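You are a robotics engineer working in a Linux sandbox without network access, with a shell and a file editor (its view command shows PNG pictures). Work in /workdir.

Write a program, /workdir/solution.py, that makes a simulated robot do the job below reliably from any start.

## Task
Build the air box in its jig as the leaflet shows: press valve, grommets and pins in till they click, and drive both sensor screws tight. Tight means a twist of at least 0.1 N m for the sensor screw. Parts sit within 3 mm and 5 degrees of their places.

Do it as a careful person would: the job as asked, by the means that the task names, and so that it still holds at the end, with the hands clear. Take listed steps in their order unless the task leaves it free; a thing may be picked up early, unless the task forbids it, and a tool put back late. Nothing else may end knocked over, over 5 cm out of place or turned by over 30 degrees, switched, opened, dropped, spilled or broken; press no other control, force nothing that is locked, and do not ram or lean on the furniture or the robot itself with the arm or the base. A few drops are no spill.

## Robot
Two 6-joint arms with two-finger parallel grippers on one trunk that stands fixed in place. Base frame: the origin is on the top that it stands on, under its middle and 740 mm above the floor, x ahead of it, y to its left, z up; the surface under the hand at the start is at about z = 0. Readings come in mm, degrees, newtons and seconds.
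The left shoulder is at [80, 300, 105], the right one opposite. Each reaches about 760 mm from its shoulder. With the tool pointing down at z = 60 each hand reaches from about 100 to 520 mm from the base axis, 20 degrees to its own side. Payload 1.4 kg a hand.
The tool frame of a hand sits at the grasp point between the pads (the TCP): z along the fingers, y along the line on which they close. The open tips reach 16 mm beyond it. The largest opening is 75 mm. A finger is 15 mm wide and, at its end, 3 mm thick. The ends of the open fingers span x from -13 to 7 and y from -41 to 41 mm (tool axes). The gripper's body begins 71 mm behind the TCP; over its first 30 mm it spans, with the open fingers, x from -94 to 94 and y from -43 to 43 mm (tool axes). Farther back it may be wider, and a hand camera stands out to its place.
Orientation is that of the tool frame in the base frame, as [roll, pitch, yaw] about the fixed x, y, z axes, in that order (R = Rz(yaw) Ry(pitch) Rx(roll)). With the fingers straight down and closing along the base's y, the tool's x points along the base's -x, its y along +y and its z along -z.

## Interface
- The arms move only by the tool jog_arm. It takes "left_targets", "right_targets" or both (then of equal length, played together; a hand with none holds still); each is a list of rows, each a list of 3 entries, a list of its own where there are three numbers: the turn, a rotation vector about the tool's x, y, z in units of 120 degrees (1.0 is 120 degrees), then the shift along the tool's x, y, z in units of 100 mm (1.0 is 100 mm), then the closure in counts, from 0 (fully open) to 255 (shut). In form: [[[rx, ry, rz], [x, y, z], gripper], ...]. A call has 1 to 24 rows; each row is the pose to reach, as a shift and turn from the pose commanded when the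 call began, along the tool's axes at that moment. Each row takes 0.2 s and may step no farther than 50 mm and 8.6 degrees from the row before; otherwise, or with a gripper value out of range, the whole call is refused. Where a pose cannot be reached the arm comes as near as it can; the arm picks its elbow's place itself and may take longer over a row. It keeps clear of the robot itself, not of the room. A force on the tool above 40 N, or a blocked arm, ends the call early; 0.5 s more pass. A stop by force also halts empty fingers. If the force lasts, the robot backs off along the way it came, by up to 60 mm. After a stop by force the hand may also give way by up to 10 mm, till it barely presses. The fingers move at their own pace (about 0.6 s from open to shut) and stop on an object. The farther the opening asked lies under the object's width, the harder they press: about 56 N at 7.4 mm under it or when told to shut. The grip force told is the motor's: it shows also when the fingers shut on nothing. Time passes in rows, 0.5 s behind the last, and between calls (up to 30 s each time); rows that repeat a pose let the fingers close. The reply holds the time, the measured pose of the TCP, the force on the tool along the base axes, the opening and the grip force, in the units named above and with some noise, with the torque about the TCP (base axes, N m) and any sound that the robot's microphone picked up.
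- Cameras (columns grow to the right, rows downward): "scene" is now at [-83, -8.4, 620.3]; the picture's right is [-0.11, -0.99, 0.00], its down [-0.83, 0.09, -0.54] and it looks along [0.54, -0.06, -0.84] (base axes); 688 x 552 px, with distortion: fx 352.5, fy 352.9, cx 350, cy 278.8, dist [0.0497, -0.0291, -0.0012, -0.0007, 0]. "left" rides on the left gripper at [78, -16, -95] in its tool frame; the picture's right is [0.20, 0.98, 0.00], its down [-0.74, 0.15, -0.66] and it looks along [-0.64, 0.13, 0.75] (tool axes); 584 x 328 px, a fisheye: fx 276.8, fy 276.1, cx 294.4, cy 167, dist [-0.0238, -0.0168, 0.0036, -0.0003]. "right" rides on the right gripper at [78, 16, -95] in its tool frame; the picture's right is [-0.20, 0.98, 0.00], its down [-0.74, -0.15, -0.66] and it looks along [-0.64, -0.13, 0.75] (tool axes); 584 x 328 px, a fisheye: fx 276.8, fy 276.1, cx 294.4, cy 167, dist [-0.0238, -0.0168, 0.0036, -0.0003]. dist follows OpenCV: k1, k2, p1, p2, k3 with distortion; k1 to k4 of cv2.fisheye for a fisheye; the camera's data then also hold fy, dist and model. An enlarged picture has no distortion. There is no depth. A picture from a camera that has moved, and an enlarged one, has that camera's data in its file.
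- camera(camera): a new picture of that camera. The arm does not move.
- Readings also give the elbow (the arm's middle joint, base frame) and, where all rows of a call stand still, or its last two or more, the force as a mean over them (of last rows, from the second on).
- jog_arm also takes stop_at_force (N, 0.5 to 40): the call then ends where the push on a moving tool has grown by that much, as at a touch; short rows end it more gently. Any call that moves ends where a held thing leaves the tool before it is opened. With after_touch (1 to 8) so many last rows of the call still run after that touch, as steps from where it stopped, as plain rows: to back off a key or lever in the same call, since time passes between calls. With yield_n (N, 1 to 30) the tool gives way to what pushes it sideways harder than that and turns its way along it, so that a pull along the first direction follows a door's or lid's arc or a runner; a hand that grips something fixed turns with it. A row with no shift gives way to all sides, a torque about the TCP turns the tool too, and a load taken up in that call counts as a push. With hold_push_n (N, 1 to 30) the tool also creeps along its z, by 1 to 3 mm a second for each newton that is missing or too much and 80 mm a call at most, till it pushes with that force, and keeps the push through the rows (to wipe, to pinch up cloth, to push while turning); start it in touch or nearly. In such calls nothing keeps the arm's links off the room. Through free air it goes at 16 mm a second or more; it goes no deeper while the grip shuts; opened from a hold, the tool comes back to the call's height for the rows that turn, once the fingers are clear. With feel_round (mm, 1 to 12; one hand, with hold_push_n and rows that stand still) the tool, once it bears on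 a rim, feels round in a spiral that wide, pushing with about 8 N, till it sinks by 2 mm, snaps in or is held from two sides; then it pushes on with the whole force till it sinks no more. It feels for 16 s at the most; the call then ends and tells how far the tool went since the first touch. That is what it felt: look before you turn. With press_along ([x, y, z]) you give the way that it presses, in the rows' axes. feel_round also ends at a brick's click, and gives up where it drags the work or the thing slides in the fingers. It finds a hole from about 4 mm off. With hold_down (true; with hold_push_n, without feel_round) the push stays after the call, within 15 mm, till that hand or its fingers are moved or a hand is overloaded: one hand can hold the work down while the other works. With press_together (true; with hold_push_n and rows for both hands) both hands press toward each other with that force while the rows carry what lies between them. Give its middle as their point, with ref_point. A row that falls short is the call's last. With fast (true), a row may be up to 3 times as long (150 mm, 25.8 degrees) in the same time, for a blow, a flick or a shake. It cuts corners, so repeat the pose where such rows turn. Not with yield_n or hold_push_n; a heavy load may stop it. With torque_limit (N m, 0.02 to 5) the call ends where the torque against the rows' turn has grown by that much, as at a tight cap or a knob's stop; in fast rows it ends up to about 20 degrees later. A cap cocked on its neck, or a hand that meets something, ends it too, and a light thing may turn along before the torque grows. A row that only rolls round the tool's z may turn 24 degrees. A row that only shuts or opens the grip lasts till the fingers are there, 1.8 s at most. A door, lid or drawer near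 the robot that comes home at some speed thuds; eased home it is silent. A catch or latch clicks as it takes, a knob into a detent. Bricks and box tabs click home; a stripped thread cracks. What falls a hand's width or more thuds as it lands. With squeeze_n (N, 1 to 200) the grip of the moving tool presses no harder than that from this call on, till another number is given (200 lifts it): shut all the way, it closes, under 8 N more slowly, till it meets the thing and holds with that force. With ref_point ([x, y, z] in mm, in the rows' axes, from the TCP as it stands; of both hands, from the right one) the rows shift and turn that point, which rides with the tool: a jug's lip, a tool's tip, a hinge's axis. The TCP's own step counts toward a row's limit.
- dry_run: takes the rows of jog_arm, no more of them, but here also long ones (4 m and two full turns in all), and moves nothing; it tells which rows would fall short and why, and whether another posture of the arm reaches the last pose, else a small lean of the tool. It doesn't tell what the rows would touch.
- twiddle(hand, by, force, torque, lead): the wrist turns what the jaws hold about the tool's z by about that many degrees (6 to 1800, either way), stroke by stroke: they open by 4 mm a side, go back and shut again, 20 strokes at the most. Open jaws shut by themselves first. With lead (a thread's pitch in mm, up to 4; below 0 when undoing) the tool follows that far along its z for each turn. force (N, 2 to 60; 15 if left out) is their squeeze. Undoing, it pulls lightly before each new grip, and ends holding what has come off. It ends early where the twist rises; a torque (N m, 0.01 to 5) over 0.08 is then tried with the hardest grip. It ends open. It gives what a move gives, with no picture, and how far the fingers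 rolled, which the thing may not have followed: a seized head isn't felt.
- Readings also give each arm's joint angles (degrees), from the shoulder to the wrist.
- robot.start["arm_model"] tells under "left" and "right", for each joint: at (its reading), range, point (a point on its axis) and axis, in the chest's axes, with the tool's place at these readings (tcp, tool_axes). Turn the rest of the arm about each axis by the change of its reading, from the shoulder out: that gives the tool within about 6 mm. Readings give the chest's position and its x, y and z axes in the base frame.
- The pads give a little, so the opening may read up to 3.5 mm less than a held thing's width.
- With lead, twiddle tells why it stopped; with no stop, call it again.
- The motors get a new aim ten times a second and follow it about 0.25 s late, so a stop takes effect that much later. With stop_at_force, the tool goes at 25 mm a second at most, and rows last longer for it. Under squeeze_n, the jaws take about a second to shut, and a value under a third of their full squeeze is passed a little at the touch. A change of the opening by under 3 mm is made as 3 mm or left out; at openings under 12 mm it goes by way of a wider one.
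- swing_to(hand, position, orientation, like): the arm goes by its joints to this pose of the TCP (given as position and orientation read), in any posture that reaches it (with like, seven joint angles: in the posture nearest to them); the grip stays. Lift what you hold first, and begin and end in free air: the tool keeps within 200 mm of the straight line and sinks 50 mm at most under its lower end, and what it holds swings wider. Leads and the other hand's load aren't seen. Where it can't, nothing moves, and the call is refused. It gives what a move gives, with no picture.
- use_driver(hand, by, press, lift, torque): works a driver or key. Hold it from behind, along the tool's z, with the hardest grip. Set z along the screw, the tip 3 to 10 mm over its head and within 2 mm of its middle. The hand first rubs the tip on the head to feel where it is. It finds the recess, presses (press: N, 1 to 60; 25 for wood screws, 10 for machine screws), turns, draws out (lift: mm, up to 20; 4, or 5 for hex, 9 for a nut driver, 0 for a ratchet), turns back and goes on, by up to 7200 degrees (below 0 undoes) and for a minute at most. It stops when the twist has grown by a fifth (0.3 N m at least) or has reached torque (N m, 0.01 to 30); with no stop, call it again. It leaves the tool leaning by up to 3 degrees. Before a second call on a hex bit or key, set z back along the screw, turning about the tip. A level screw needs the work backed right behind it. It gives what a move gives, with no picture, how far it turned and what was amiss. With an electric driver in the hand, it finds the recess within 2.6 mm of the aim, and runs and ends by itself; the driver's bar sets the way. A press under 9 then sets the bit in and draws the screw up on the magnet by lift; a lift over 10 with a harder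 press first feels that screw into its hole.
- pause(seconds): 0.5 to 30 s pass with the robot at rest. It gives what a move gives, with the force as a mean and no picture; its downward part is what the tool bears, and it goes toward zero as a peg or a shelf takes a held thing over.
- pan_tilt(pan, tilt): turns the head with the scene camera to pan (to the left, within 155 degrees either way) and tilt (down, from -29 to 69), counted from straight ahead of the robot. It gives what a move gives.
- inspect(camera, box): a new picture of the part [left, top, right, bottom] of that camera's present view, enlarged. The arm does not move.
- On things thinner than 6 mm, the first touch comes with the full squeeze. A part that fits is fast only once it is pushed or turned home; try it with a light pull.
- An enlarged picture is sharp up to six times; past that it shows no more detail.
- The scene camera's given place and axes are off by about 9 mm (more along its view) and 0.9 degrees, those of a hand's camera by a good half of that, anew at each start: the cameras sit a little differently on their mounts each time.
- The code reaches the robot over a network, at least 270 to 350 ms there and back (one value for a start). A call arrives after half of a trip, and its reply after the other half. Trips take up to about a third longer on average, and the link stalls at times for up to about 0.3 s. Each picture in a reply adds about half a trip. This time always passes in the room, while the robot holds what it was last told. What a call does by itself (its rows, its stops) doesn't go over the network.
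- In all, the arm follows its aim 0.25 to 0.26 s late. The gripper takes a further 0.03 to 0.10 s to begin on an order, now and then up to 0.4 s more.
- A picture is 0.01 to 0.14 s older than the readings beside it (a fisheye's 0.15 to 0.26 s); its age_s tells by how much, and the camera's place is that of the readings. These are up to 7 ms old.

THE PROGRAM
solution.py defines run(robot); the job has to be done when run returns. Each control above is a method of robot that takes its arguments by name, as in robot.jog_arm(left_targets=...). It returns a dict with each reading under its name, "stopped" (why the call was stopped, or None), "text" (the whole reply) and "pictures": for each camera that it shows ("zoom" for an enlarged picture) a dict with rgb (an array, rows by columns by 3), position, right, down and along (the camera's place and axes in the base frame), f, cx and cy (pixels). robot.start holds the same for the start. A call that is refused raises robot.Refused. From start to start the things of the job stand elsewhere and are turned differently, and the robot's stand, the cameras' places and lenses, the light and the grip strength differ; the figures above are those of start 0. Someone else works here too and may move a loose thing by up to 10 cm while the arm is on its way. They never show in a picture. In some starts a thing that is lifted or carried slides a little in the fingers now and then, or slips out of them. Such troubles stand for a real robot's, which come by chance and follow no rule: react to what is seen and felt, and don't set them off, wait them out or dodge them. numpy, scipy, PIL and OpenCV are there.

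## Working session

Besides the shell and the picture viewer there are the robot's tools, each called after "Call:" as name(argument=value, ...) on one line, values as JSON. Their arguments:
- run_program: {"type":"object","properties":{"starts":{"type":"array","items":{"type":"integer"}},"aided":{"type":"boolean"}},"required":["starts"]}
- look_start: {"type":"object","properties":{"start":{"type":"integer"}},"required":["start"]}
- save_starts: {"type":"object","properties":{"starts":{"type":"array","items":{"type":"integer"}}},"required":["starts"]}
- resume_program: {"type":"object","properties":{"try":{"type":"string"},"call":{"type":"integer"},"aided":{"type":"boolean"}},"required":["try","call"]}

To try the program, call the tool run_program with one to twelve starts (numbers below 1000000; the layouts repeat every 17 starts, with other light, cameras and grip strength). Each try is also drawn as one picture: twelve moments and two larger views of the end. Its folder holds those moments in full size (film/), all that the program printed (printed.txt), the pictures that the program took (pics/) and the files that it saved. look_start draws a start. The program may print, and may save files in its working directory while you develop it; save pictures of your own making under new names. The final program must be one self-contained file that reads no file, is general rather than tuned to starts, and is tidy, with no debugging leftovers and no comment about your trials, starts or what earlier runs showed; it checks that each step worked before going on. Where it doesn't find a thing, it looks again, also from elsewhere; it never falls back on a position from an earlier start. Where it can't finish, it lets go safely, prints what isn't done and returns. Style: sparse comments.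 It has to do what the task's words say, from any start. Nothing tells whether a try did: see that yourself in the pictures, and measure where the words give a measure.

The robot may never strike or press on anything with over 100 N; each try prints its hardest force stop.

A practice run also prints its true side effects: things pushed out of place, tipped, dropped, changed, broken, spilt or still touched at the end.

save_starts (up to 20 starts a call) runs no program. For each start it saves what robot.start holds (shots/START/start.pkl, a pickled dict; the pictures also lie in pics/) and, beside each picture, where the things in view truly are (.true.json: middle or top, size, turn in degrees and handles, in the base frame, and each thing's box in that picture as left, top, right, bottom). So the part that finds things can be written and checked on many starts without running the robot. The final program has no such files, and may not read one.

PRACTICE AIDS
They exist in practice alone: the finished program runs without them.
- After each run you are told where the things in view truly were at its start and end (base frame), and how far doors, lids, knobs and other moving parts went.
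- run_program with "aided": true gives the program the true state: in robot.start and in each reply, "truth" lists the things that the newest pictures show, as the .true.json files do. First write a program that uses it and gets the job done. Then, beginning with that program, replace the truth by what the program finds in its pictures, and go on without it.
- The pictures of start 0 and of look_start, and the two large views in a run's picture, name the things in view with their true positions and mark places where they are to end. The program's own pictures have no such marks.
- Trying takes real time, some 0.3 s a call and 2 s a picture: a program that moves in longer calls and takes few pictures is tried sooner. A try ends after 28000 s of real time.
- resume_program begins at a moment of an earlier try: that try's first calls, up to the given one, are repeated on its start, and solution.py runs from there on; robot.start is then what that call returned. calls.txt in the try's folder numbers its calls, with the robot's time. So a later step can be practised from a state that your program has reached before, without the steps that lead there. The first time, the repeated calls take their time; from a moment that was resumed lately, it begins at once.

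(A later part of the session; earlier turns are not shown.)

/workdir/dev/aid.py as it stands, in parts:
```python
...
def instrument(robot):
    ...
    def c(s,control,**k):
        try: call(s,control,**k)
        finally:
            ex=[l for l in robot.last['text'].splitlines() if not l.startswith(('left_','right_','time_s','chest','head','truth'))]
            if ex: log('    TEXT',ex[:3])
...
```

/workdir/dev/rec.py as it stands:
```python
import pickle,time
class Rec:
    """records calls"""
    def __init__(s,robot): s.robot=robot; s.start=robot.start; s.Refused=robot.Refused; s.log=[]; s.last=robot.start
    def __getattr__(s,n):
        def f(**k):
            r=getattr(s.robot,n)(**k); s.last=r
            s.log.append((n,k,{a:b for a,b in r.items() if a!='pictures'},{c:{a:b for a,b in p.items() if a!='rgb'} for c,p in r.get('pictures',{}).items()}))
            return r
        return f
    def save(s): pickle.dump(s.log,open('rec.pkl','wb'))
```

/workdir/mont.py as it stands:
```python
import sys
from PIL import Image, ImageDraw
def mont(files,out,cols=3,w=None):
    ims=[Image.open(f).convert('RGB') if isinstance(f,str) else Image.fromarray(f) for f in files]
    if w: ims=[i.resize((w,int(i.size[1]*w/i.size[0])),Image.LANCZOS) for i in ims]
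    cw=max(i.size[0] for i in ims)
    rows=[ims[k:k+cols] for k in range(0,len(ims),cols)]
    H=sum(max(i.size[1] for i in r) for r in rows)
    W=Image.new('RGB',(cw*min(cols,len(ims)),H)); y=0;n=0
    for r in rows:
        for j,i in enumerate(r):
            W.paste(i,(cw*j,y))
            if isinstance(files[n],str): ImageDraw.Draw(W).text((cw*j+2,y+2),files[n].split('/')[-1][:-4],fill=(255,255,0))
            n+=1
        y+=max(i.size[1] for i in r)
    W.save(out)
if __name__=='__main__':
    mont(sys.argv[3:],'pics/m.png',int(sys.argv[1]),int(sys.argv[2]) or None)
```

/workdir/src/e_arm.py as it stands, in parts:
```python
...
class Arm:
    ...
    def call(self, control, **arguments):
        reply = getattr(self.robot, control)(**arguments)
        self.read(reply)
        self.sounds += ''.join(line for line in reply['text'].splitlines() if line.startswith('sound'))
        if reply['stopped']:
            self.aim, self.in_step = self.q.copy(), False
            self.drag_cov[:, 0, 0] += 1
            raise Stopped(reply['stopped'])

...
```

```bash
cd /workdir; tail -22 runs/014_start17/log.txt | cut -c1-220; echo; grep -v locate runs/014_start27/log.txt | cut -c1-200
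```

```text
    ~~~~~~~~~~~~~^^
  File "/workdir/src/i_job.py", line 45, in clear_jig
    hand, T = self.fetch(part, lambda ground: [
              ~~~~~~~~~~^^^^^^^^^^^^^^^^^^^^^^^
        (release, 0, 30) for release, rest in self.stops(part, ground) if np.allclose(release, rest)])
        ^^^^^^^^^^^^^^^^^^^^^^^^^^^^^^^^^^^^^^^^^^^^^^^^^^^^^^^^^^^^^^^^^^^^^^^^^^^^^^^^^^^^^^^^^^^^^^
  File "/workdir/src/i_job.py", line 34, in fetch
    hand.pick(part, k)
    ~~~~~~~~~^^^^^^^^^
  File "/workdir/dev/aid.py", line 60, in pick
    log('pick',s.name,part.kind,'k',k,'at',part.middle,'call',len(robot.log)); return pk(s,part,k)
                                                                                      ~~^^^^^^^^^^
  File "/workdir/src/h_hands.py", line 220, in pick
    self.see_part(part)
    ~~~~~~~~~~~~~^^^^^^
  File "/workdir/dev/aid.py", line 49, in see_part
    try: sp(s,part,*a,**k)
         ~~^^^^^^^^^^^^^^^
  File "/workdir/src/h_hands.py", line 204, in see_part
    raise Lost(part)
eng.Lost: the pin is not where it was


[   3]     TEXT ["left joints allow a turn about the tool's z of: [120.0, -120.0]"]
[   6]     TEXT ["right joints allow a turn about the tool's z of: [120.0, -120.0]"]
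[  12]     TEXT ["right joints allow a turn about the tool's z of: [170.0, -70.0]"]
[  14]     TEXT ["right joints allow a turn about the tool's z of: [170.0, -70.0]"]
[  19]     TEXT ["right joints allow a turn about the tool's z of: [60.0, -180.0]"]
[  25]     TEXT ["right joints allow a turn about the tool's z of: [50.0, -190.0]"]
[  26]     TEXT ["right joints allow a turn about the tool's z of: [50.0, -190.0]"]
[  31]     TEXT ["right joints allow a turn about the tool's z of: [100.0, -150.0]"]
[  33]     TEXT ["right joints allow a turn about the tool's z of: [110.0, -140.0]"]
[  35] pick right sensor k 22 at [ 299. -159.   36.] call 15
[  37]     TEXT ["right joints allow a turn about the tool's z of: [190.0, -50.0]"]
[  39]     see sensor d [ 0.62  0.58 -0.06 -0.2   0.2  -0.21] sup (0.7679839730262756, 564)
[  41]     TEXT ["right joints allow a turn about the tool's z of: [190.0, -50.0]"]
[  42]     TEXT ["right joints allow a turn about the tool's z of: [190.0, -50.0]"]
[  43]     TEXT ["right joints allow a turn about the tool's z of: [190.0, -50.0]"]
[  43]     settle 1.18
[  44]     TEXT ["right joints allow a turn about the tool's z of: [190.0, -50.0]"]
[  45]     TEXT ["right joints allow a turn about the tool's z of: [190.0, -50.0]"]
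[  45]     settle 0.67
[  46]     TEXT ["right joints allow a turn about the tool's z of: [190.0, -50.0]"]
[  49]     TEXT ["right joints allow a turn about the tool's z of: [190.0, -50.0]"]
[  50]     grip d [-0.26 -0.19  0.08  0.19  0.   -0.24] sup 0.79 w 22.1
[  56]     TEXT ["right joints allow a turn about the tool's z of: [140.0, -100.0]"]
[  62]     TEXT ["right joints allow a turn about the tool's z of: [100.0, -150.0]"]
[  64]     TEXT ["right joints allow a turn about the tool's z of: [100.0, -150.0]"]
[  65]     grip d [ 0.12  0.03 -0.29 -0.09 -0.28  0.04] sup 0.77 w 22.1
[  68]     TEXT ["right joints allow a turn about the tool's z of: [100.0, -150.0]"]
[  68]     settle 0.57
[  69]     TEXT ["right joints allow a turn about the tool's z of: [100.0, -150.0]"]
[  71]     TEXT ["right joints allow a turn about the tool's z of: [100.0, -150.0]"]
[  72]     TEXT ["right joints allow a turn about the tool's z of: [100.0, -150.0]"]
[  72] set_down [ 139.   -534.25   23.7 ] call 33
[  73] pick right valve k 34 at [288. -91.  21.] call 33
[  76]     TEXT ["right joints allow a turn about the tool's z of: [130.0, -110.0]"]
[  78]     TEXT ["right joints allow a turn about the tool's z of: [130.0, -110.0]"]
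[  79]     see valve d [  0.58   0.52   0.03  -0.     0.28 -11.99] sup (0.8328149318695068, 234)
[  81]     TEXT ["right joints allow a turn about the tool's z of: [120.0, -120.0]"]
[  81]     settle 0.5
[  82]     TEXT ["right joints allow a turn about the tool's z of: [120.0, -120.0]"]
[  83]     TEXT ["right joints allow a turn about the tool's z of: [120.0, -120.0]"]
[  84]     TEXT ["right joints allow a turn about the tool's z of: [120.0, -120.0]"]
[  84]     settle 1.61
[  86]     TEXT ["right joints allow a turn about the tool's z of: [120.0, -120.0]"]
[  87]     TEXT ["right joints allow a turn about the tool's z of: [120.0, -120.0]"]
[  88]     grip d [ 0.31  0.14  0.53 -0.27  1.21  0.06] sup 0.82 w 19.3
[  93]     TEXT ["right joints allow a turn about the tool's z of: [130.0, -120.0]"]
[  94]     grip d [-0.1   0.04 -0.11 -0.21 -0.31  0.02] sup 0.81 w 19.3
[  97]     TEXT ["right joints allow a turn about the tool's z of: [140.0, -100.0]"]
[  97]     settle 0.54
[  99]     TEXT ["right joints allow a turn about the tool's z of: [140.0, -100.0]"]
[ 100]     TEXT ["right joints allow a turn about the tool's z of: [140.0, -100.0]"]
[ 102]     TEXT ["right joints allow a turn about the tool's z of: [140.0, -100.0]"]
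[ 102] set_down [104. -80.   8.] call 49
[ 102] pick right grommet k 33 at [379.  -2.  23.] call 49
[ 106]     TEXT ["right joints allow a turn about the tool's z of: [130.0, -110.0]"]
[ 107]     see grommet d [ 0.01  0.5  -0.13 -0.01  0.16 -6.  ] sup (0.96950364112854, 298)
[ 109]     TEXT ["right joints allow a turn about the tool's z of: [120.0, -120.0]"]
[ 110]     TEXT ["right joints allow a turn about the tool's z of: [120.0, -120.0]"]
[ 110]     settle 0.67
[ 111]     TEXT ["right joints allow a turn about the tool's z of: [120.0, -120.0]"]
[ 112]     TEXT ["right joints allow a turn about the tool's z of: [120.0, -120.0]"]
[ 113]     TEXT ["right joints allow a turn about the tool's z of: [120.0, -120.0]"]
[ 113]     settle 3.0
[ 114]     TEXT ["right joints allow a turn about the tool's z of: [120.0, -120.0]"]
[ 117]     TEXT ["right joints allow a turn about the tool's z of: [120.0, -120.0]"]
[ 118]     grip d [-0.07 -0.    0.18 -0.26  0.24  0.06] sup 0.95 w 26.9
[ 125]     TEXT ["right joints allow a turn about the tool's z of: [130.0, -120.0]"]
[ 126]     grip d [-0.05  0.01  0.1  -0.07  0.1   0.01] sup 0.95 w 26.9
[ 129]     TEXT ["right joints allow a turn about the tool's z of: [130.0, -120.0]"]
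[ 129]     settle 0.67
[ 132]     TEXT ["right joints allow a turn about the tool's z of: [130.0, -120.0]"]
[ 133]     TEXT ["right joints allow a turn about the tool's z of: [130.0, -120.0]"]
[ 134]     TEXT ["right joints allow a turn about the tool's z of: [130.0, -120.0]"]
[ 134] set_down [180. -64.  11.] call 65
[ 136]     TEXT ["right joints allow a turn about the tool's z of: [120.0, -120.0]"]
[ 140]     TEXT ["right joints allow a turn about the tool's z of: [120.0, -120.0]"]
[ 141]     TEXT ["right joints allow a turn about the tool's z of: [120.0, -120.0]"]
[ 145]     TEXT ["left joints allow a turn about the tool's z of: [140.0, -100.0]"]
[ 146]     TEXT ["left joints allow a turn about the tool's z of: [140.0, -100.0]"]
[ 151]     TEXT ["left joints allow a turn about the tool's z of: [70.0, -170.0]"]
[ 153]     TEXT ["left joints allow a turn about the tool's z of: [50.0, -180.0]"]
[ 158]     TEXT ["left joints allow a turn about the tool's z of: [40.0, -200.0]"]
[ 159]     TEXT ["left joints allow a turn about the tool's z of: [40.0, -200.0]"]
[ 164]     TEXT ["left joints allow a turn about the tool's z of: [180.0, -50.0]"]
[ 165] pick left housing k 2 at [462.82 220.28  34.91] call 80
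[ 169]     TEXT ["left joints allow a turn about the tool's z of: [30.0, -210.0]"]
[ 171]     see housing d [ 0.19 -0.49 -0.13  0.19 -0.15  0.01] sup (0.7857683300971985, 554)
[ 172]     TEXT ["left joints allow a turn about the tool's z of: [40.0, -210.0]"]
[ 174]     TEXT ["left joints allow a turn about the tool's z of: [40.0, -200.0]"]
[ 174]     settle 1.0
[ 175]     TEXT ["left joints allow a turn about the tool's z of: [40.0, -210.0]"]
[ 176]     TEXT ["left joints allow a turn about the tool's z of: [40.0, -200.0]"]
[ 178]     TEXT ["left joints allow a turn about the tool's z of: [40.0, -200.0]"]
[ 178]     settle 2.91
[ 179]     TEXT ["left joints allow a turn about the tool's z of: [40.0, -200.0]"]
[ 182]     TEXT ["left joints allow a turn about the tool's z of: [40.0, -200.0]"]
[ 183]     grip d [-0.38 -0.2   0.11  0.57 -0.19  0.3 ] sup 0.74 w 3.6
[ 190]     TEXT ["left joints allow a turn about the tool's z of: [90.0, -140.0]"]
[ 193]     TEXT ["left joints allow a turn about the tool's z of: [90.0, -140.0]"]
[ 194]     grip d [-0.35  0.11  0.49  0.07  0.11  0.12] sup 0.75 w 3.6
[ 197]     TEXT ["left joints allow a turn about the tool's z of: [90.0, -140.0]"]
[ 199]     TEXT ["left joints allow a turn about the tool's z of: [90.0, -140.0]"]
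[ 201]     TEXT ["left joints allow a turn about the tool's z of: [90.0, -140.0]"]
[ 203]     TEXT ["left joints allow a turn about the tool's z of: [90.0, -140.0]"]
[ 203]     settle 0.39
[ 204]     grip d [ 0.1  -0.18 -0.09  0.13 -0.19 -0.03] sup 0.76 w 3.6
[ 207]     TEXT ["left joints allow a turn about the tool's z of: [90.0, -140.0]"]
[ 209]     TEXT ["left joints allow a turn about the tool's z of: [90.0, -140.0]"]
[ 211]     TEXT ["left joints allow a turn about the tool's z of: [90.0, -140.0]"]
[ 213]     TEXT ["left joints allow a turn about the tool's z of: [90.0, -140.0]"]
[ 215]     TEXT ["left joints allow a turn about the tool's z of: [90.0, -140.0]"]
[ 215]     settle 0.45
[ 217]     grip d [ 0.11 -0.09 -0.09  0.06 -0.01 -0.05] sup 0.76 w 3.6
[ 220]     TEXT ["left joints allow a turn about the tool's z of: [90.0, -140.0]"]
[ 222]     TEXT ["left joints allow a turn about the tool's z of: [90.0, -140.0]"]
[ 222]   enter left -0.3 off [-0.42 -0.74 -0.3  -0.17 -0.03 -0.03] snd  call 106
[ 223]     TEXT ["left joints allow a turn about the tool's z of: [90.0, -140.0]"]
[ 225]     TEXT ["left joints allow a turn about the tool's z of: [90.0, -140.0]"]
[ 226]     see housing d [ 0.89 -0.68 -1.27  0.09 -0.06  0.06] sup (0.8564867973327637, 530)
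[ 228] placed housing [ 1.28 -0.56 -1.31  0.11 -0.06  0.1 ] [([337.0, -100.0, 47.0], -90.0, 0)]
[ 228] pick left valve k 33 at [104. -80.   9.] call 110
[ 230]     TEXT ["left joints allow a turn about the tool's z of: [100.0, -120.0]"]
[ 232]     see valve d [-3.43 -3.05  0.09 -0.12  0.09  6.01] sup (0.9288215041160583, 252)
[ 233]     TEXT ["left joints allow a turn about the tool's z of: [100.0, -20.0]"]
[ 234]     TEXT ["left joints allow a turn about the tool's z of: [100.0, -30.0]"]
[ 234]     settle 0.68
[ 236]     TEXT ["left joints allow a turn about the tool's z of: [100.0, -20.0]"]
[ 236]     settle 0.59
[ 237]     TEXT ["left joints allow a turn about the tool's z of: [100.0, -20.0]"]
[ 239]     TEXT ["left joints allow a turn about the tool's z of: [120.0, -120.0]"]
[ 240]     grip d [-0.06  0.07 -0.03  0.1   0.47 -0.03] sup 0.73 w 19.3
[ 245]     TEXT ["left joints allow a turn about the tool's z of: [120.0, -120.0]"]
[ 247]     grip d [ 0.18  0.1  -0.43  0.14 -0.74 -0.04] sup 0.8 w 20.4
[ 249]     TEXT ["left joints allow a turn about the tool's z of: [120.0, -120.0]"]
[ 252]     TEXT ["left joints allow a turn about the tool's z of: [120.0, -120.0]"]
[ 254]     TEXT ["left joints allow a turn about the tool's z of: [120.0, -120.0]"]
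[ 256]     TEXT ["left joints allow a turn about the tool's z of: [120.0, -120.0]"]
[ 258]     TEXT ["left joints allow a turn about the tool's z of: [120.0, -110.0]"]
[ 260]     TEXT ["left joints allow a turn about the tool's z of: [130.0, -110.0]"]
[ 260]     settle 1.99
[ 261]     grip d [ 0.11  0.   -0.17  0.24 -0.01 -0.05] sup 0.83 w 20.4
[ 264]     TEXT ["left joints allow a turn about the tool's z of: [130.0, -110.0]"]
[ 266]     TEXT ["left joints allow a turn about the tool's z of: [130.0, -110.0]"]
[ 268]     TEXT ["left joints allow a turn about the tool's z of: [130.0, -110.0]"]
[ 270]     TEXT ["left joints allow a turn about the tool's z of: [130.0, -110.0]"]
[ 272]     TEXT ["left joints allow a turn about the tool's z of: [130.0, -100.0]"]
[ 272]     settle 2.17
[ 273]     grip d [ 0.1   0.01 -0.11  0.09  0.13 -0.02] sup 0.77 w 20.4
[ 276]     TEXT ["left joints allow a turn about the tool's z of: [130.0, -110.0]"]
[ 276]     settle 0.48
[ 277]     grip d [ 0.07 -0.01 -0.1   0.06 -0.03 -0.01] sup 0.81 w 20.4
[ 279]     TEXT ["left joints allow a turn about the tool's z of: [130.0, -110.0]"]
[ 282]     TEXT ["left joints allow a turn about the tool's z of: [120.0, -120.0]"]
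[ 282]   enter left 6.08 off [-0.26 -0.51  6.08 -0.6  -0.42  0.3 ] snd  call 137
[ 283]     TEXT ["left joints allow a turn about the tool's z of: [110.0, -120.0]"]
[ 283]   F 4 [-0.59 -0.93  4.5  -0.24 -0.08  0.05] [-5.1  7.5  3.2]
[ 285]     TEXT ["left joints allow a turn about the tool's z of: [110.0, -120.0]"]
[ 285]   F 8 [-1.35 -0.45  2.34 -0.07  0.26 -0.05] [-3.6  3.  10.3]
[ 287]     TEXT ["left joints allow a turn about the tool's z of: [120.0, -120.0]"]
[ 287]   F 12 [-2.09 -1.21  1.87 -0.14  0.38 -0.07] [ 1.4 -1.1 13. ]
[ 289]     TEXT ["left joints allow a turn about the tool's z of: [120.0, -120.0]"]
[ 289]   F 16 [-2.16 -0.42  0.8  -0.14  0.38 -0.1 ] [ 1.3 -3.7 15.1]
[ 292]     TEXT ["left joints allow a turn about the tool's z of: [120.0, -120.0]", 'heard: snap']
[ 292]   F 20 [-2.54 -1.34 -3.93  0.55  1.11 -0.08] [-3.3  5.  19.1]
[ 294]     TEXT ["left joints allow a turn about the tool's z of: [120.0, -120.0]"]
[ 294]   F 25 [-3.32 -0.65 -4.92  0.12  1.02 -0.31] [-0.1 -2.7 22. ]
[ 297]     TEXT ["left joints allow a turn about the tool's z of: [120.0, -120.0]"]
[ 297]   F 30 [-3.91 -0.66 -5.29  0.11  1.19 -0.25] [ 0.   0.2 22.8]
[ 300]     TEXT ["left joints allow a turn about the tool's z of: [120.0, -120.0]"]
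[ 300]   ease [-1.15 -0.64  0.81  0.09  0.43 -0.12] [ 0.3 -0.2 -0.3]
[ 301]     TEXT ["left joints allow a turn about the tool's z of: [120.0, -120.0]"]
[ 302]     TEXT ["left joints allow a turn about the tool's z of: [120.0, -120.0]"]
[ 304]     see valve d [ -1.58  -0.76   0.06   0.05  -0.03 -12.01] sup (0.9572649598121643, 234)
[ 305] placed valve [ -1.58  -0.76   0.06   0.05  -0.03 -12.01] [([321.0, -60.0, 26.0], 172.0, 0)]
[ 306] pick left grommet k 36 at [321. 409.  11.] call 149
[ 309]     TEXT ["left joints allow a turn about the tool's z of: [40.0, -200.0]"]
[ 310]     TEXT ["left joints allow a turn about the tool's z of: [40.0, -200.0]"]
[ 311]     see grommet d [-0.39 -0.61  0.22  0.01 -0.03 -6.02] sup (0.9894563555717468, 294)
[ 315]     TEXT ["left joints allow a turn about the tool's z of: [170.0, -70.0]"]
[ 317]     TEXT ["left joints allow a turn about the tool's z of: [210.0, -40.0]"]
[ 318]     TEXT ["left joints allow a turn about the tool's z of: [210.0, -30.0]"]
[ 318]     settle 0.82
[ 319]     TEXT ["left joints allow a turn about the tool's z of: [210.0, -40.0]"]
[ 320]     TEXT ["left joints allow a turn about the tool's z of: [210.0, -30.0]"]
[ 321]     TEXT ["left joints allow a turn about the tool's z of: [210.0, -30.0]"]
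[ 321]     settle 1.15
[ 323]     TEXT ["left joints allow a turn about the tool's z of: [210.0, -30.0]"]
[ 325]     TEXT ["left joints allow a turn about the tool's z of: [210.0, -30.0]"]
[ 326]     grip d [ -2.99   0.24  -3.06  -6.33 -25.48   3.7 ] sup 0.64 w 27.7
[ 332]     TEXT ["left joints allow a turn about the tool's z of: [220.0, -20.0]"]
[ 333]     grip d [ 0.15  0.   -0.25 -0.13 -0.04 -0.07] sup 0.65 w 27.7
[ 336]     TEXT ["left joints allow a turn about the tool's z of: [220.0, -20.0]"]
[ 338]     TEXT ["left joints allow a turn about the tool's z of: [220.0, -10.0]"]
[ 340]     TEXT ["left joints allow a turn about the tool's z of: [220.0, -20.0]"]
[ 342]     TEXT ["left joints allow a turn about the tool's z of: [220.0, -20.0]"]
[ 344]     TEXT ["left joints allow a turn about the tool's z of: [220.0, -20.0]"]
[ 346]     TEXT ["left joints allow a turn about the tool's z of: [220.0, -20.0]"]
[ 346]     settle 0.38
[ 347]     grip d [ 0.1  -0.   -0.16 -0.15  0.   -0.09] sup 0.65 w 27.7
[ 350]     TEXT ["left joints allow a turn about the tool's z of: [220.0, -20.0]"]
[ 352]     TEXT ["left joints allow a turn about the tool's z of: [220.0, -20.0]"]
[ 354]     TEXT ["left joints allow a turn about the tool's z of: [220.0, -20.0]"]
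[ 354]     settle 0.49
[ 355]     grip d [ 0.09  0.02 -0.13 -0.16  0.06 -0.09] sup 0.64 w 27.7
[ 358]     TEXT ["left joints allow a turn about the tool's z of: [220.0, -20.0]"]
[ 360]     TEXT ["left joints allow a turn about the tool's z of: [220.0, -20.0]"]
[ 362]     TEXT ["left joints allow a turn about the tool's z of: [220.0, -20.0]"]
[ 365]     TEXT ["left joints allow a turn about the tool's z of: [220.0, -20.0]"]
[ 367]     TEXT ["left joints allow a turn about the tool's z of: [220.0, -20.0]"]
[ 367]     settle 0.44
[ 368]     grip d [ 0.04  0.   -0.07 -0.08 -0.07 -0.04] sup 0.63 w 27.7
[ 371]     TEXT ["left joints allow a turn about the tool's z of: [220.0, -20.0]"]
[ 374]     TEXT ["left joints allow a turn about the tool's z of: [220.0, -20.0]"]
[ 374]   enter left 8.98 off [-1.5  -0.82  8.98 -1.53  0.49 -0.12] snd  call 182
[ 376]     TEXT ["left joints allow a turn about the tool's z of: [220.0, -20.0]"]
[ 376]   F 4 [-1.61 -0.49  7.08 -1.23  0.85  0.21] [ 2.4  4.3 11.9]
[ 378]     TEXT ["left joints allow a turn about the tool's z of: [220.0, -20.0]"]
[ 378]   F 8 [-2.04 -0.43  5.94 -1.25  0.97  0.16] [ 2.4  3.5 12.5]
[ 380]     TEXT ["left joints allow a turn about the tool's z of: [220.0, -20.0]"]
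[ 380]   F 12 [-2.3  -0.15  4.8  -1.1   1.11  0.13] [ 0.4  5.2 15.6]
[ 383]     TEXT ["left joints allow a turn about the tool's z of: [220.0, -20.0]"]
[ 383]   F 16 [-3.15  0.37  3.34 -0.92  1.46  0.25] [ 2.   4.1 20.1]
[ 385]     TEXT ["left joints allow a turn about the tool's z of: [220.0, -20.0]"]
[ 385]   F 20 [-3.34  0.9   2.51 -0.32  2.2   0.2 ] [-1.9  5.9 19.5]
[ 388]     TEXT ["left joints allow a turn about the tool's z of: [220.0, -20.0]"]
[ 388]   F 25 [-6.05  2.93 -0.56  0.    2.26  0.33] [ 5.   1.3 23.5]
[ 390]     TEXT ["left joints allow a turn about the tool's z of: [220.0, -20.0]"]
[ 390]   F 30 [-6.11  3.21 -5.02  0.56  3.12  0.33] [-1.3  2.9 27. ]
[ 393]     TEXT ["left joints allow a turn about the tool's z of: [220.0, -20.0]"]
[ 393]   ease [-0.96  0.43  7.1  -0.81  0.38 -0.05] [1.5 2.6 2. ]
[ 395]     TEXT ["left joints allow a turn about the tool's z of: [220.0, -20.0]"]
[ 396]     TEXT ["left joints allow a turn about the tool's z of: [220.0, -20.0]"]
[ 398]     see grommet d [ 1.58  5.02  0.02 -0.27  0.07  0.06] sup (0.827464759349823, 284)
[ 399] placed grommet [ 1.66  5.47 -0.03 -0.29  0.07  0.07] [([336.0, 25.0, 72.0], 8.0, 19), ([179.0, -65.0, 11.0], -52.0, 0), ([226.0, 58.0, 11.0], 172.0, 0)]
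[ 402]     TEXT ["left joints allow a turn about the tool's z of: [120.0, -120.0]"]
[ 403]     TEXT ["left joints allow a turn about the tool's z of: [120.0, -120.0]"]
[ 406]     TEXT ["left joints allow a turn about the tool's z of: [120.0, -120.0]"]
```

```bash
cd /workdir; sed -i "s/'head','truth'))\]/'head','truth','left joints','right joints'))]/" dev/aid.py; sed -i "s/line.startswith('sound')/line.startswith('heard')/" src/e_arm.py; ls runs/014_start27/ov | tr '\n' ' '; ls runs/014_start17/ov; grep -v "TEXT" runs/014_start17/log.txt | head -30 | cut -c1-170;  python mont.py 3 530 runs/014_start17/ov/005* runs/014_start27/ov/0{15,16,20,21,22,23,26,11}*
```

```text
001_r_see.jpg 002_r_look.jpg 003_r_look.jpg 004_r_see.jpg 005_r_look.jpg 006_r_look.jpg 007_r_see.jpg 008_r_look.jpg 009_r_look.jpg 010_l_see.jpg 011_l_look.jpg 012_l_look.jpg 013_l_look.jpg 014_l_look.jpg 015_l_see.jpg 016_l_see.jpg 017_l_look.jpg 018_l_look.jpg 019_l_look.jpg 020_l_look.jpg 021_l_look.jpg 022_l_see.jpg 023_l_see.jpg 024_l_look.jpg 025_l_look.jpg 026_l_look.jpg 027_l_look.jpg 028_l_look.jpg 029_l_see.jpg 001_r_see.jpg
002_r_look.jpg
003_r_look.jpg
004_r_see.jpg
[  17]     locate r d [ 408.96 -327.99  169.14   59.91  144.88   61.6 ] [('jig', 0.67), ('fil', 0.82), ('cov', 0.87)]
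[  22]     locate r d [ 85.76 149.38 162.21 106.52 108.28  68.18] [('rac', 0.98)]
[  28]     locate r d [ 333.4  -293.01  236.23  127.74  -10.32   33.45] [('sta', 0.95), ('cov', 0.79)]
[  38]     locate r d [277.47  40.61 243.39 -51.68 135.75  38.15] [('jig', 0.89), ('rac', 0.94), ('hou', 0.87)]
[  38] pick right valve k 34 at [319. -26.  21.] call 16
[  43]     locate r d [ 0.79 -0.25 -0.03 -0.01 -0.07 -0.03] [('jig', 0.89), ('rac', 0.96), ('fil', 0.97)]
[  43]     see valve d [ -0.27   0.22   0.07  -0.41   0.32 -11.98] sup (0.8600184321403503, 246)
[  45]     settle 1.06
[  46]     settle 0.85
[  51]     grip d [ 0.28  0.26  0.45 -0.25  0.08  0.06] sup 0.85 w 20.0
[  51]     locate r d [ 0.16 -0.5  -0.11 -0.03 -0.01 -0.05] [('jig', 0.9), ('rac', 0.99), ('fil', 0.93)]
[  57]     grip d [ 0.1   0.04 -0.13 -0.11  0.05  0.01] sup 0.85 w 20.0
[  57]     locate r d [ 0.14  0.25  0.16  0.11 -0.03 -0.06] [('jig', 0.77)]
[  62]     settle 0.27
[  67] set_down [108. -68.   8.] call 30
[  67] pick right pin k 14 at [279.  29.  20.] call 30
[  71]     locate r d [-0.12  0.26 -0.23  0.03 -0.07  0.03] [('jig', 0.81), ('rac', 0.91), ('fil', 0.92)]
[  71]     see pin d [0. 0. 0. 0. 0. 0.] sup (0.2606028616428375, 175)
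[  71] Traceback (most recent call last):
  File "solution.py", line 7, in run
    job.clear_jig()
    ~~~~~~~~~~~~~^^
  File "/workdir/src/i_job.py", line 45, in clear_jig
    hand, T = self.fetch(part, lambda ground: [
              ~~~~~~~~~~^^^^^^^^^^^^^^^^^^^^^^^
        (release, 0, 30) for release, rest in self.stops(part, ground) if np.allclose(release, rest)])
        ^^^^^^^^^^^^^^^^^^^^^^^^^^^^^^^^^^^^^^^^^^^^^^^^^^^^^^^^^^^^^^^^^^^^^^^^^^^^^^^^^^^^^^^^^^^^^^
  File "/workdir/src/i_job.py", line 34, in fetch
    hand.pick(part, k)
    ~~~~~~~~~^^^^^^^^^Traceback (most recent call last):
  File "/workdir/mont.py", line 18, in <module>
    mont(sys.argv[3:],'pics/m.png',int(sys.argv[1]),int(sys.argv[2]) or None)
    ~~~~^^^^^^^^^^^^^^^^^^^^^^^^^^^^^^^^^^^^^^^^^^^^^^^^^^^^^^^^^^^^^^^^^^^^^
  File "/workdir/mont.py", line 4, in mont
    ims=[Image.open(f).convert('RGB') if isinstance(f,str) else Image.fromarray(f) for f in files]
         ~~~~~~~~~~^^^
    fp = builtins.open(filename, "rb")
FileNotFoundError: [Errno 2] No such file or directory: 'runs/014_start17/ov/005*'
```

View /workdir/pics/m.png

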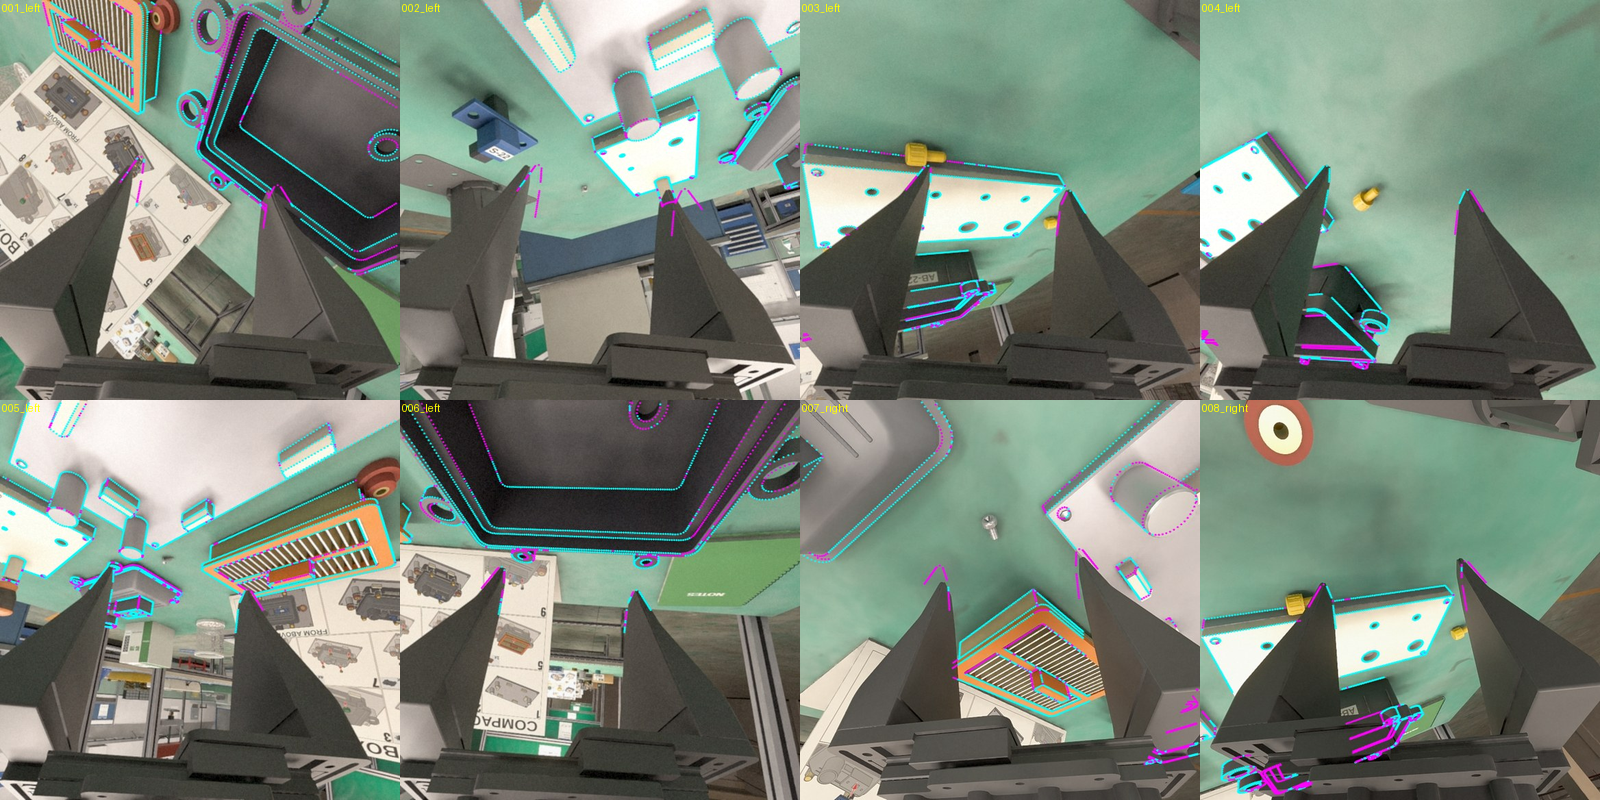

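```bash
cd /workdir; rm pics/m.png; python mont.py 3 480 runs/014_start17/ov/004* runs/014_start27/ov/0{13,15,21,24,27}*
```

```text
(no output)
```

View /workdir/pics/m.png

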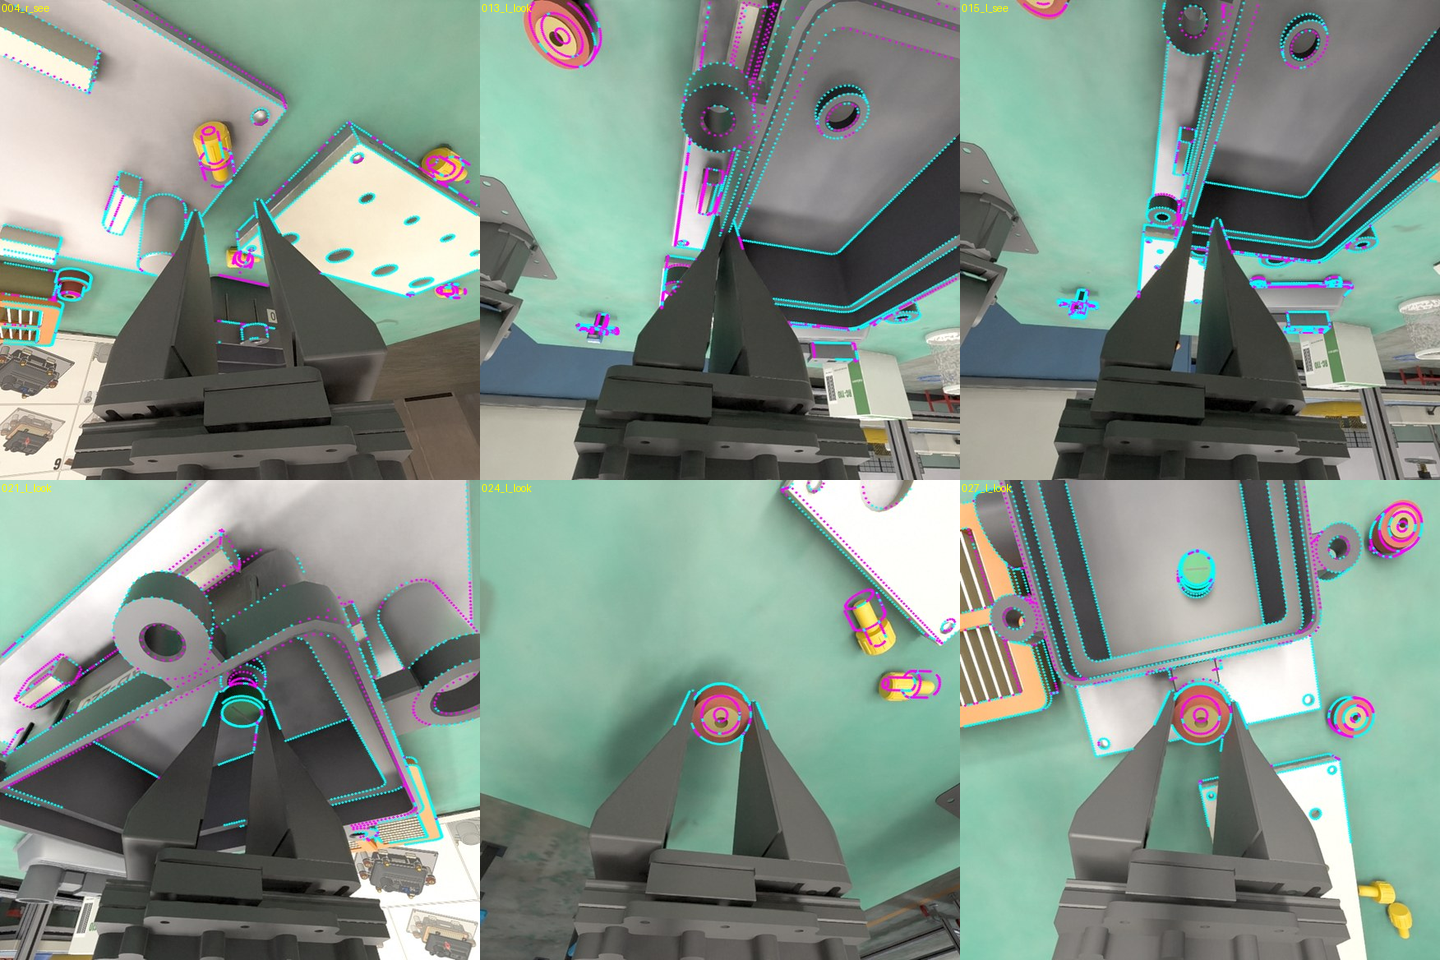

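```bash
cd /workdir; sed -n 150,166p runs/014_start27/calls.txt | cut -c1-160; cat > solution.py <<'E'
def run(robot):
    robot.inspect(camera='left',box=[234,80,354,200])
    r=robot.pause(seconds=1); print(r['left_width'],r['left_gripper_force'])
    robot.inspect(camera='left',box=[234,80,354,200])
    r=robot.jog_arm(left_targets=[[[0,0,0],[0,0,-.1*k],255] for k in (1,2,3)]); print(r['left_width'],r['left_gripper_force'])
    robot.inspect(camera='left',box=[234,80,354,200])
E
```

```text
150 332.7 s jog_arm
151 334.1 s jog_arm
152 334.4 s inspect
153 340.6 s jog_arm
154 343.3 s jog_arm
155 345.3 s jog_arm
156 347.4 s jog_arm
157 349.5 s jog_arm
158 351.6 s jog_arm
159 352.9 s jog_arm
160 354.9 s jog_arm
161 355.2 s inspect
162 360.6 s jog_arm
163 360.9 s inspect
164 363.2 s jog_arm
165 364.9 s jog_arm
166 366.9 s jog_arm
```

Call:
resume_program(try="014_start27", call=159)

```text
start 27: the program ran to its end; ended at 358 s after 5 calls; force stops 0; side effects: ab grommet is still touched; picture: runs/015_start27/film.png
truly, at the start (base frame, mm): compact housing middle [464.0, 220.0, 35.0], turned -92.0 degrees; panel filter middle [527.0, -58.0, 29.0], turned -180.0 degrees; compact cover middle [506.0, -460.0, 39.0], turned -165.0 degrees; plug-in sensor middle [299.0, -159.0, 36.0], turned 6.0 degrees; drain valve middle [288.0, -91.0, 21.0], turned 94.0 degrees; mount grommet middle [321.0, 409.0, 11.0], turned 59.0 degrees; mount grommet middle [379.0, -2.0, 23.0], turned -74.0 degrees; mount grommet middle [226.0, 58.0, 11.0], turned 172.0 degrees; locking pin middle [223.0, 344.0, 8.0], turned -147.0 degrees; locking pin middle [222.0, 220.0, 8.0], turned -18.0 degrees; locking pin middle [200.0, 257.0, 8.0], turned 96.0 degrees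; locking pin middle [274.0, 334.0, 8.0], turned -16.0 degrees; sensor screw middle [111.0, -7.0, 4.0], turned 100.0 degrees; sensor screw middle [431.0, -288.0, 4.0], turned 133.0 degrees; stubby screwdriver middle [296.0, -455.0, 66.0], turned -87.0 degrees; notebook middle [700.0, 400.0, 7.0], turned -81.0 degrees
truly, at the end (base frame, mm): compact housing middle [337.0, -100.0, 47.0], turned -90.0 degrees; panel filter middle [527.0, -58.0, 29.0], turned -180.0 degrees; compact cover middle [506.0, -460.0, 39.0], turned -165.0 degrees; plug-in sensor middle [134.0, -526.0, 24.0], turned 180.0 degrees; drain valve middle [321.0, -60.0, 26.0], turned 172.0 degrees; mount grommet middle [317.0, 406.0, 32.0], turned 59.0 degrees; mount grommet middle [179.0, -65.0, 11.0], turned -52.0 degrees; mount grommet middle [226.0, 58.0, 11.0], turned 172.0 degrees; locking pin middle [223.0, 344.0, 8.0], turned -147.0 degrees; locking pin middle [222.0, 220.0, 8.0], turned -18.0 degrees; locking pin middle [200.0, 257.0, 8.0], turned 96.0 degrees; locking pin middle [274.0, 334.0, 8.0], turned -16.0 degrees; sensor screw middle [111.0, -7.0, 4.0], turned 100.0 degrees; notebook middle [700.0, 400.0, 7.0], turned -81.0 degrees
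27.7 49.7
27.7 49.6
```

```bash
cd /workdir; ls runs/015_start27/pics | tail -5; python mont.py 3 450 $(ls runs/015_start27/pics/*zoom*.png | tail -3); grep -A14 "pick left grommet" runs/014_start27/log.txt | grep -v TEXT| cut -c1-200
```

```text
196_zoom.png
198_zoom.json
198_zoom.png
200_zoom.json
200_zoom.png
[ 306] pick left grommet k 36 at [321. 409.  11.] call 149
[ 311]     locate l d [ 0.16 -0.04  0.46 -0.06  0.    0.07] [('rac', 0.82)]
[ 311]     see grommet d [-0.39 -0.61  0.22  0.01 -0.03 -6.02] sup (0.9894563555717468, 294)
[ 318]     settle 0.82
[ 321]     settle 1.15
```

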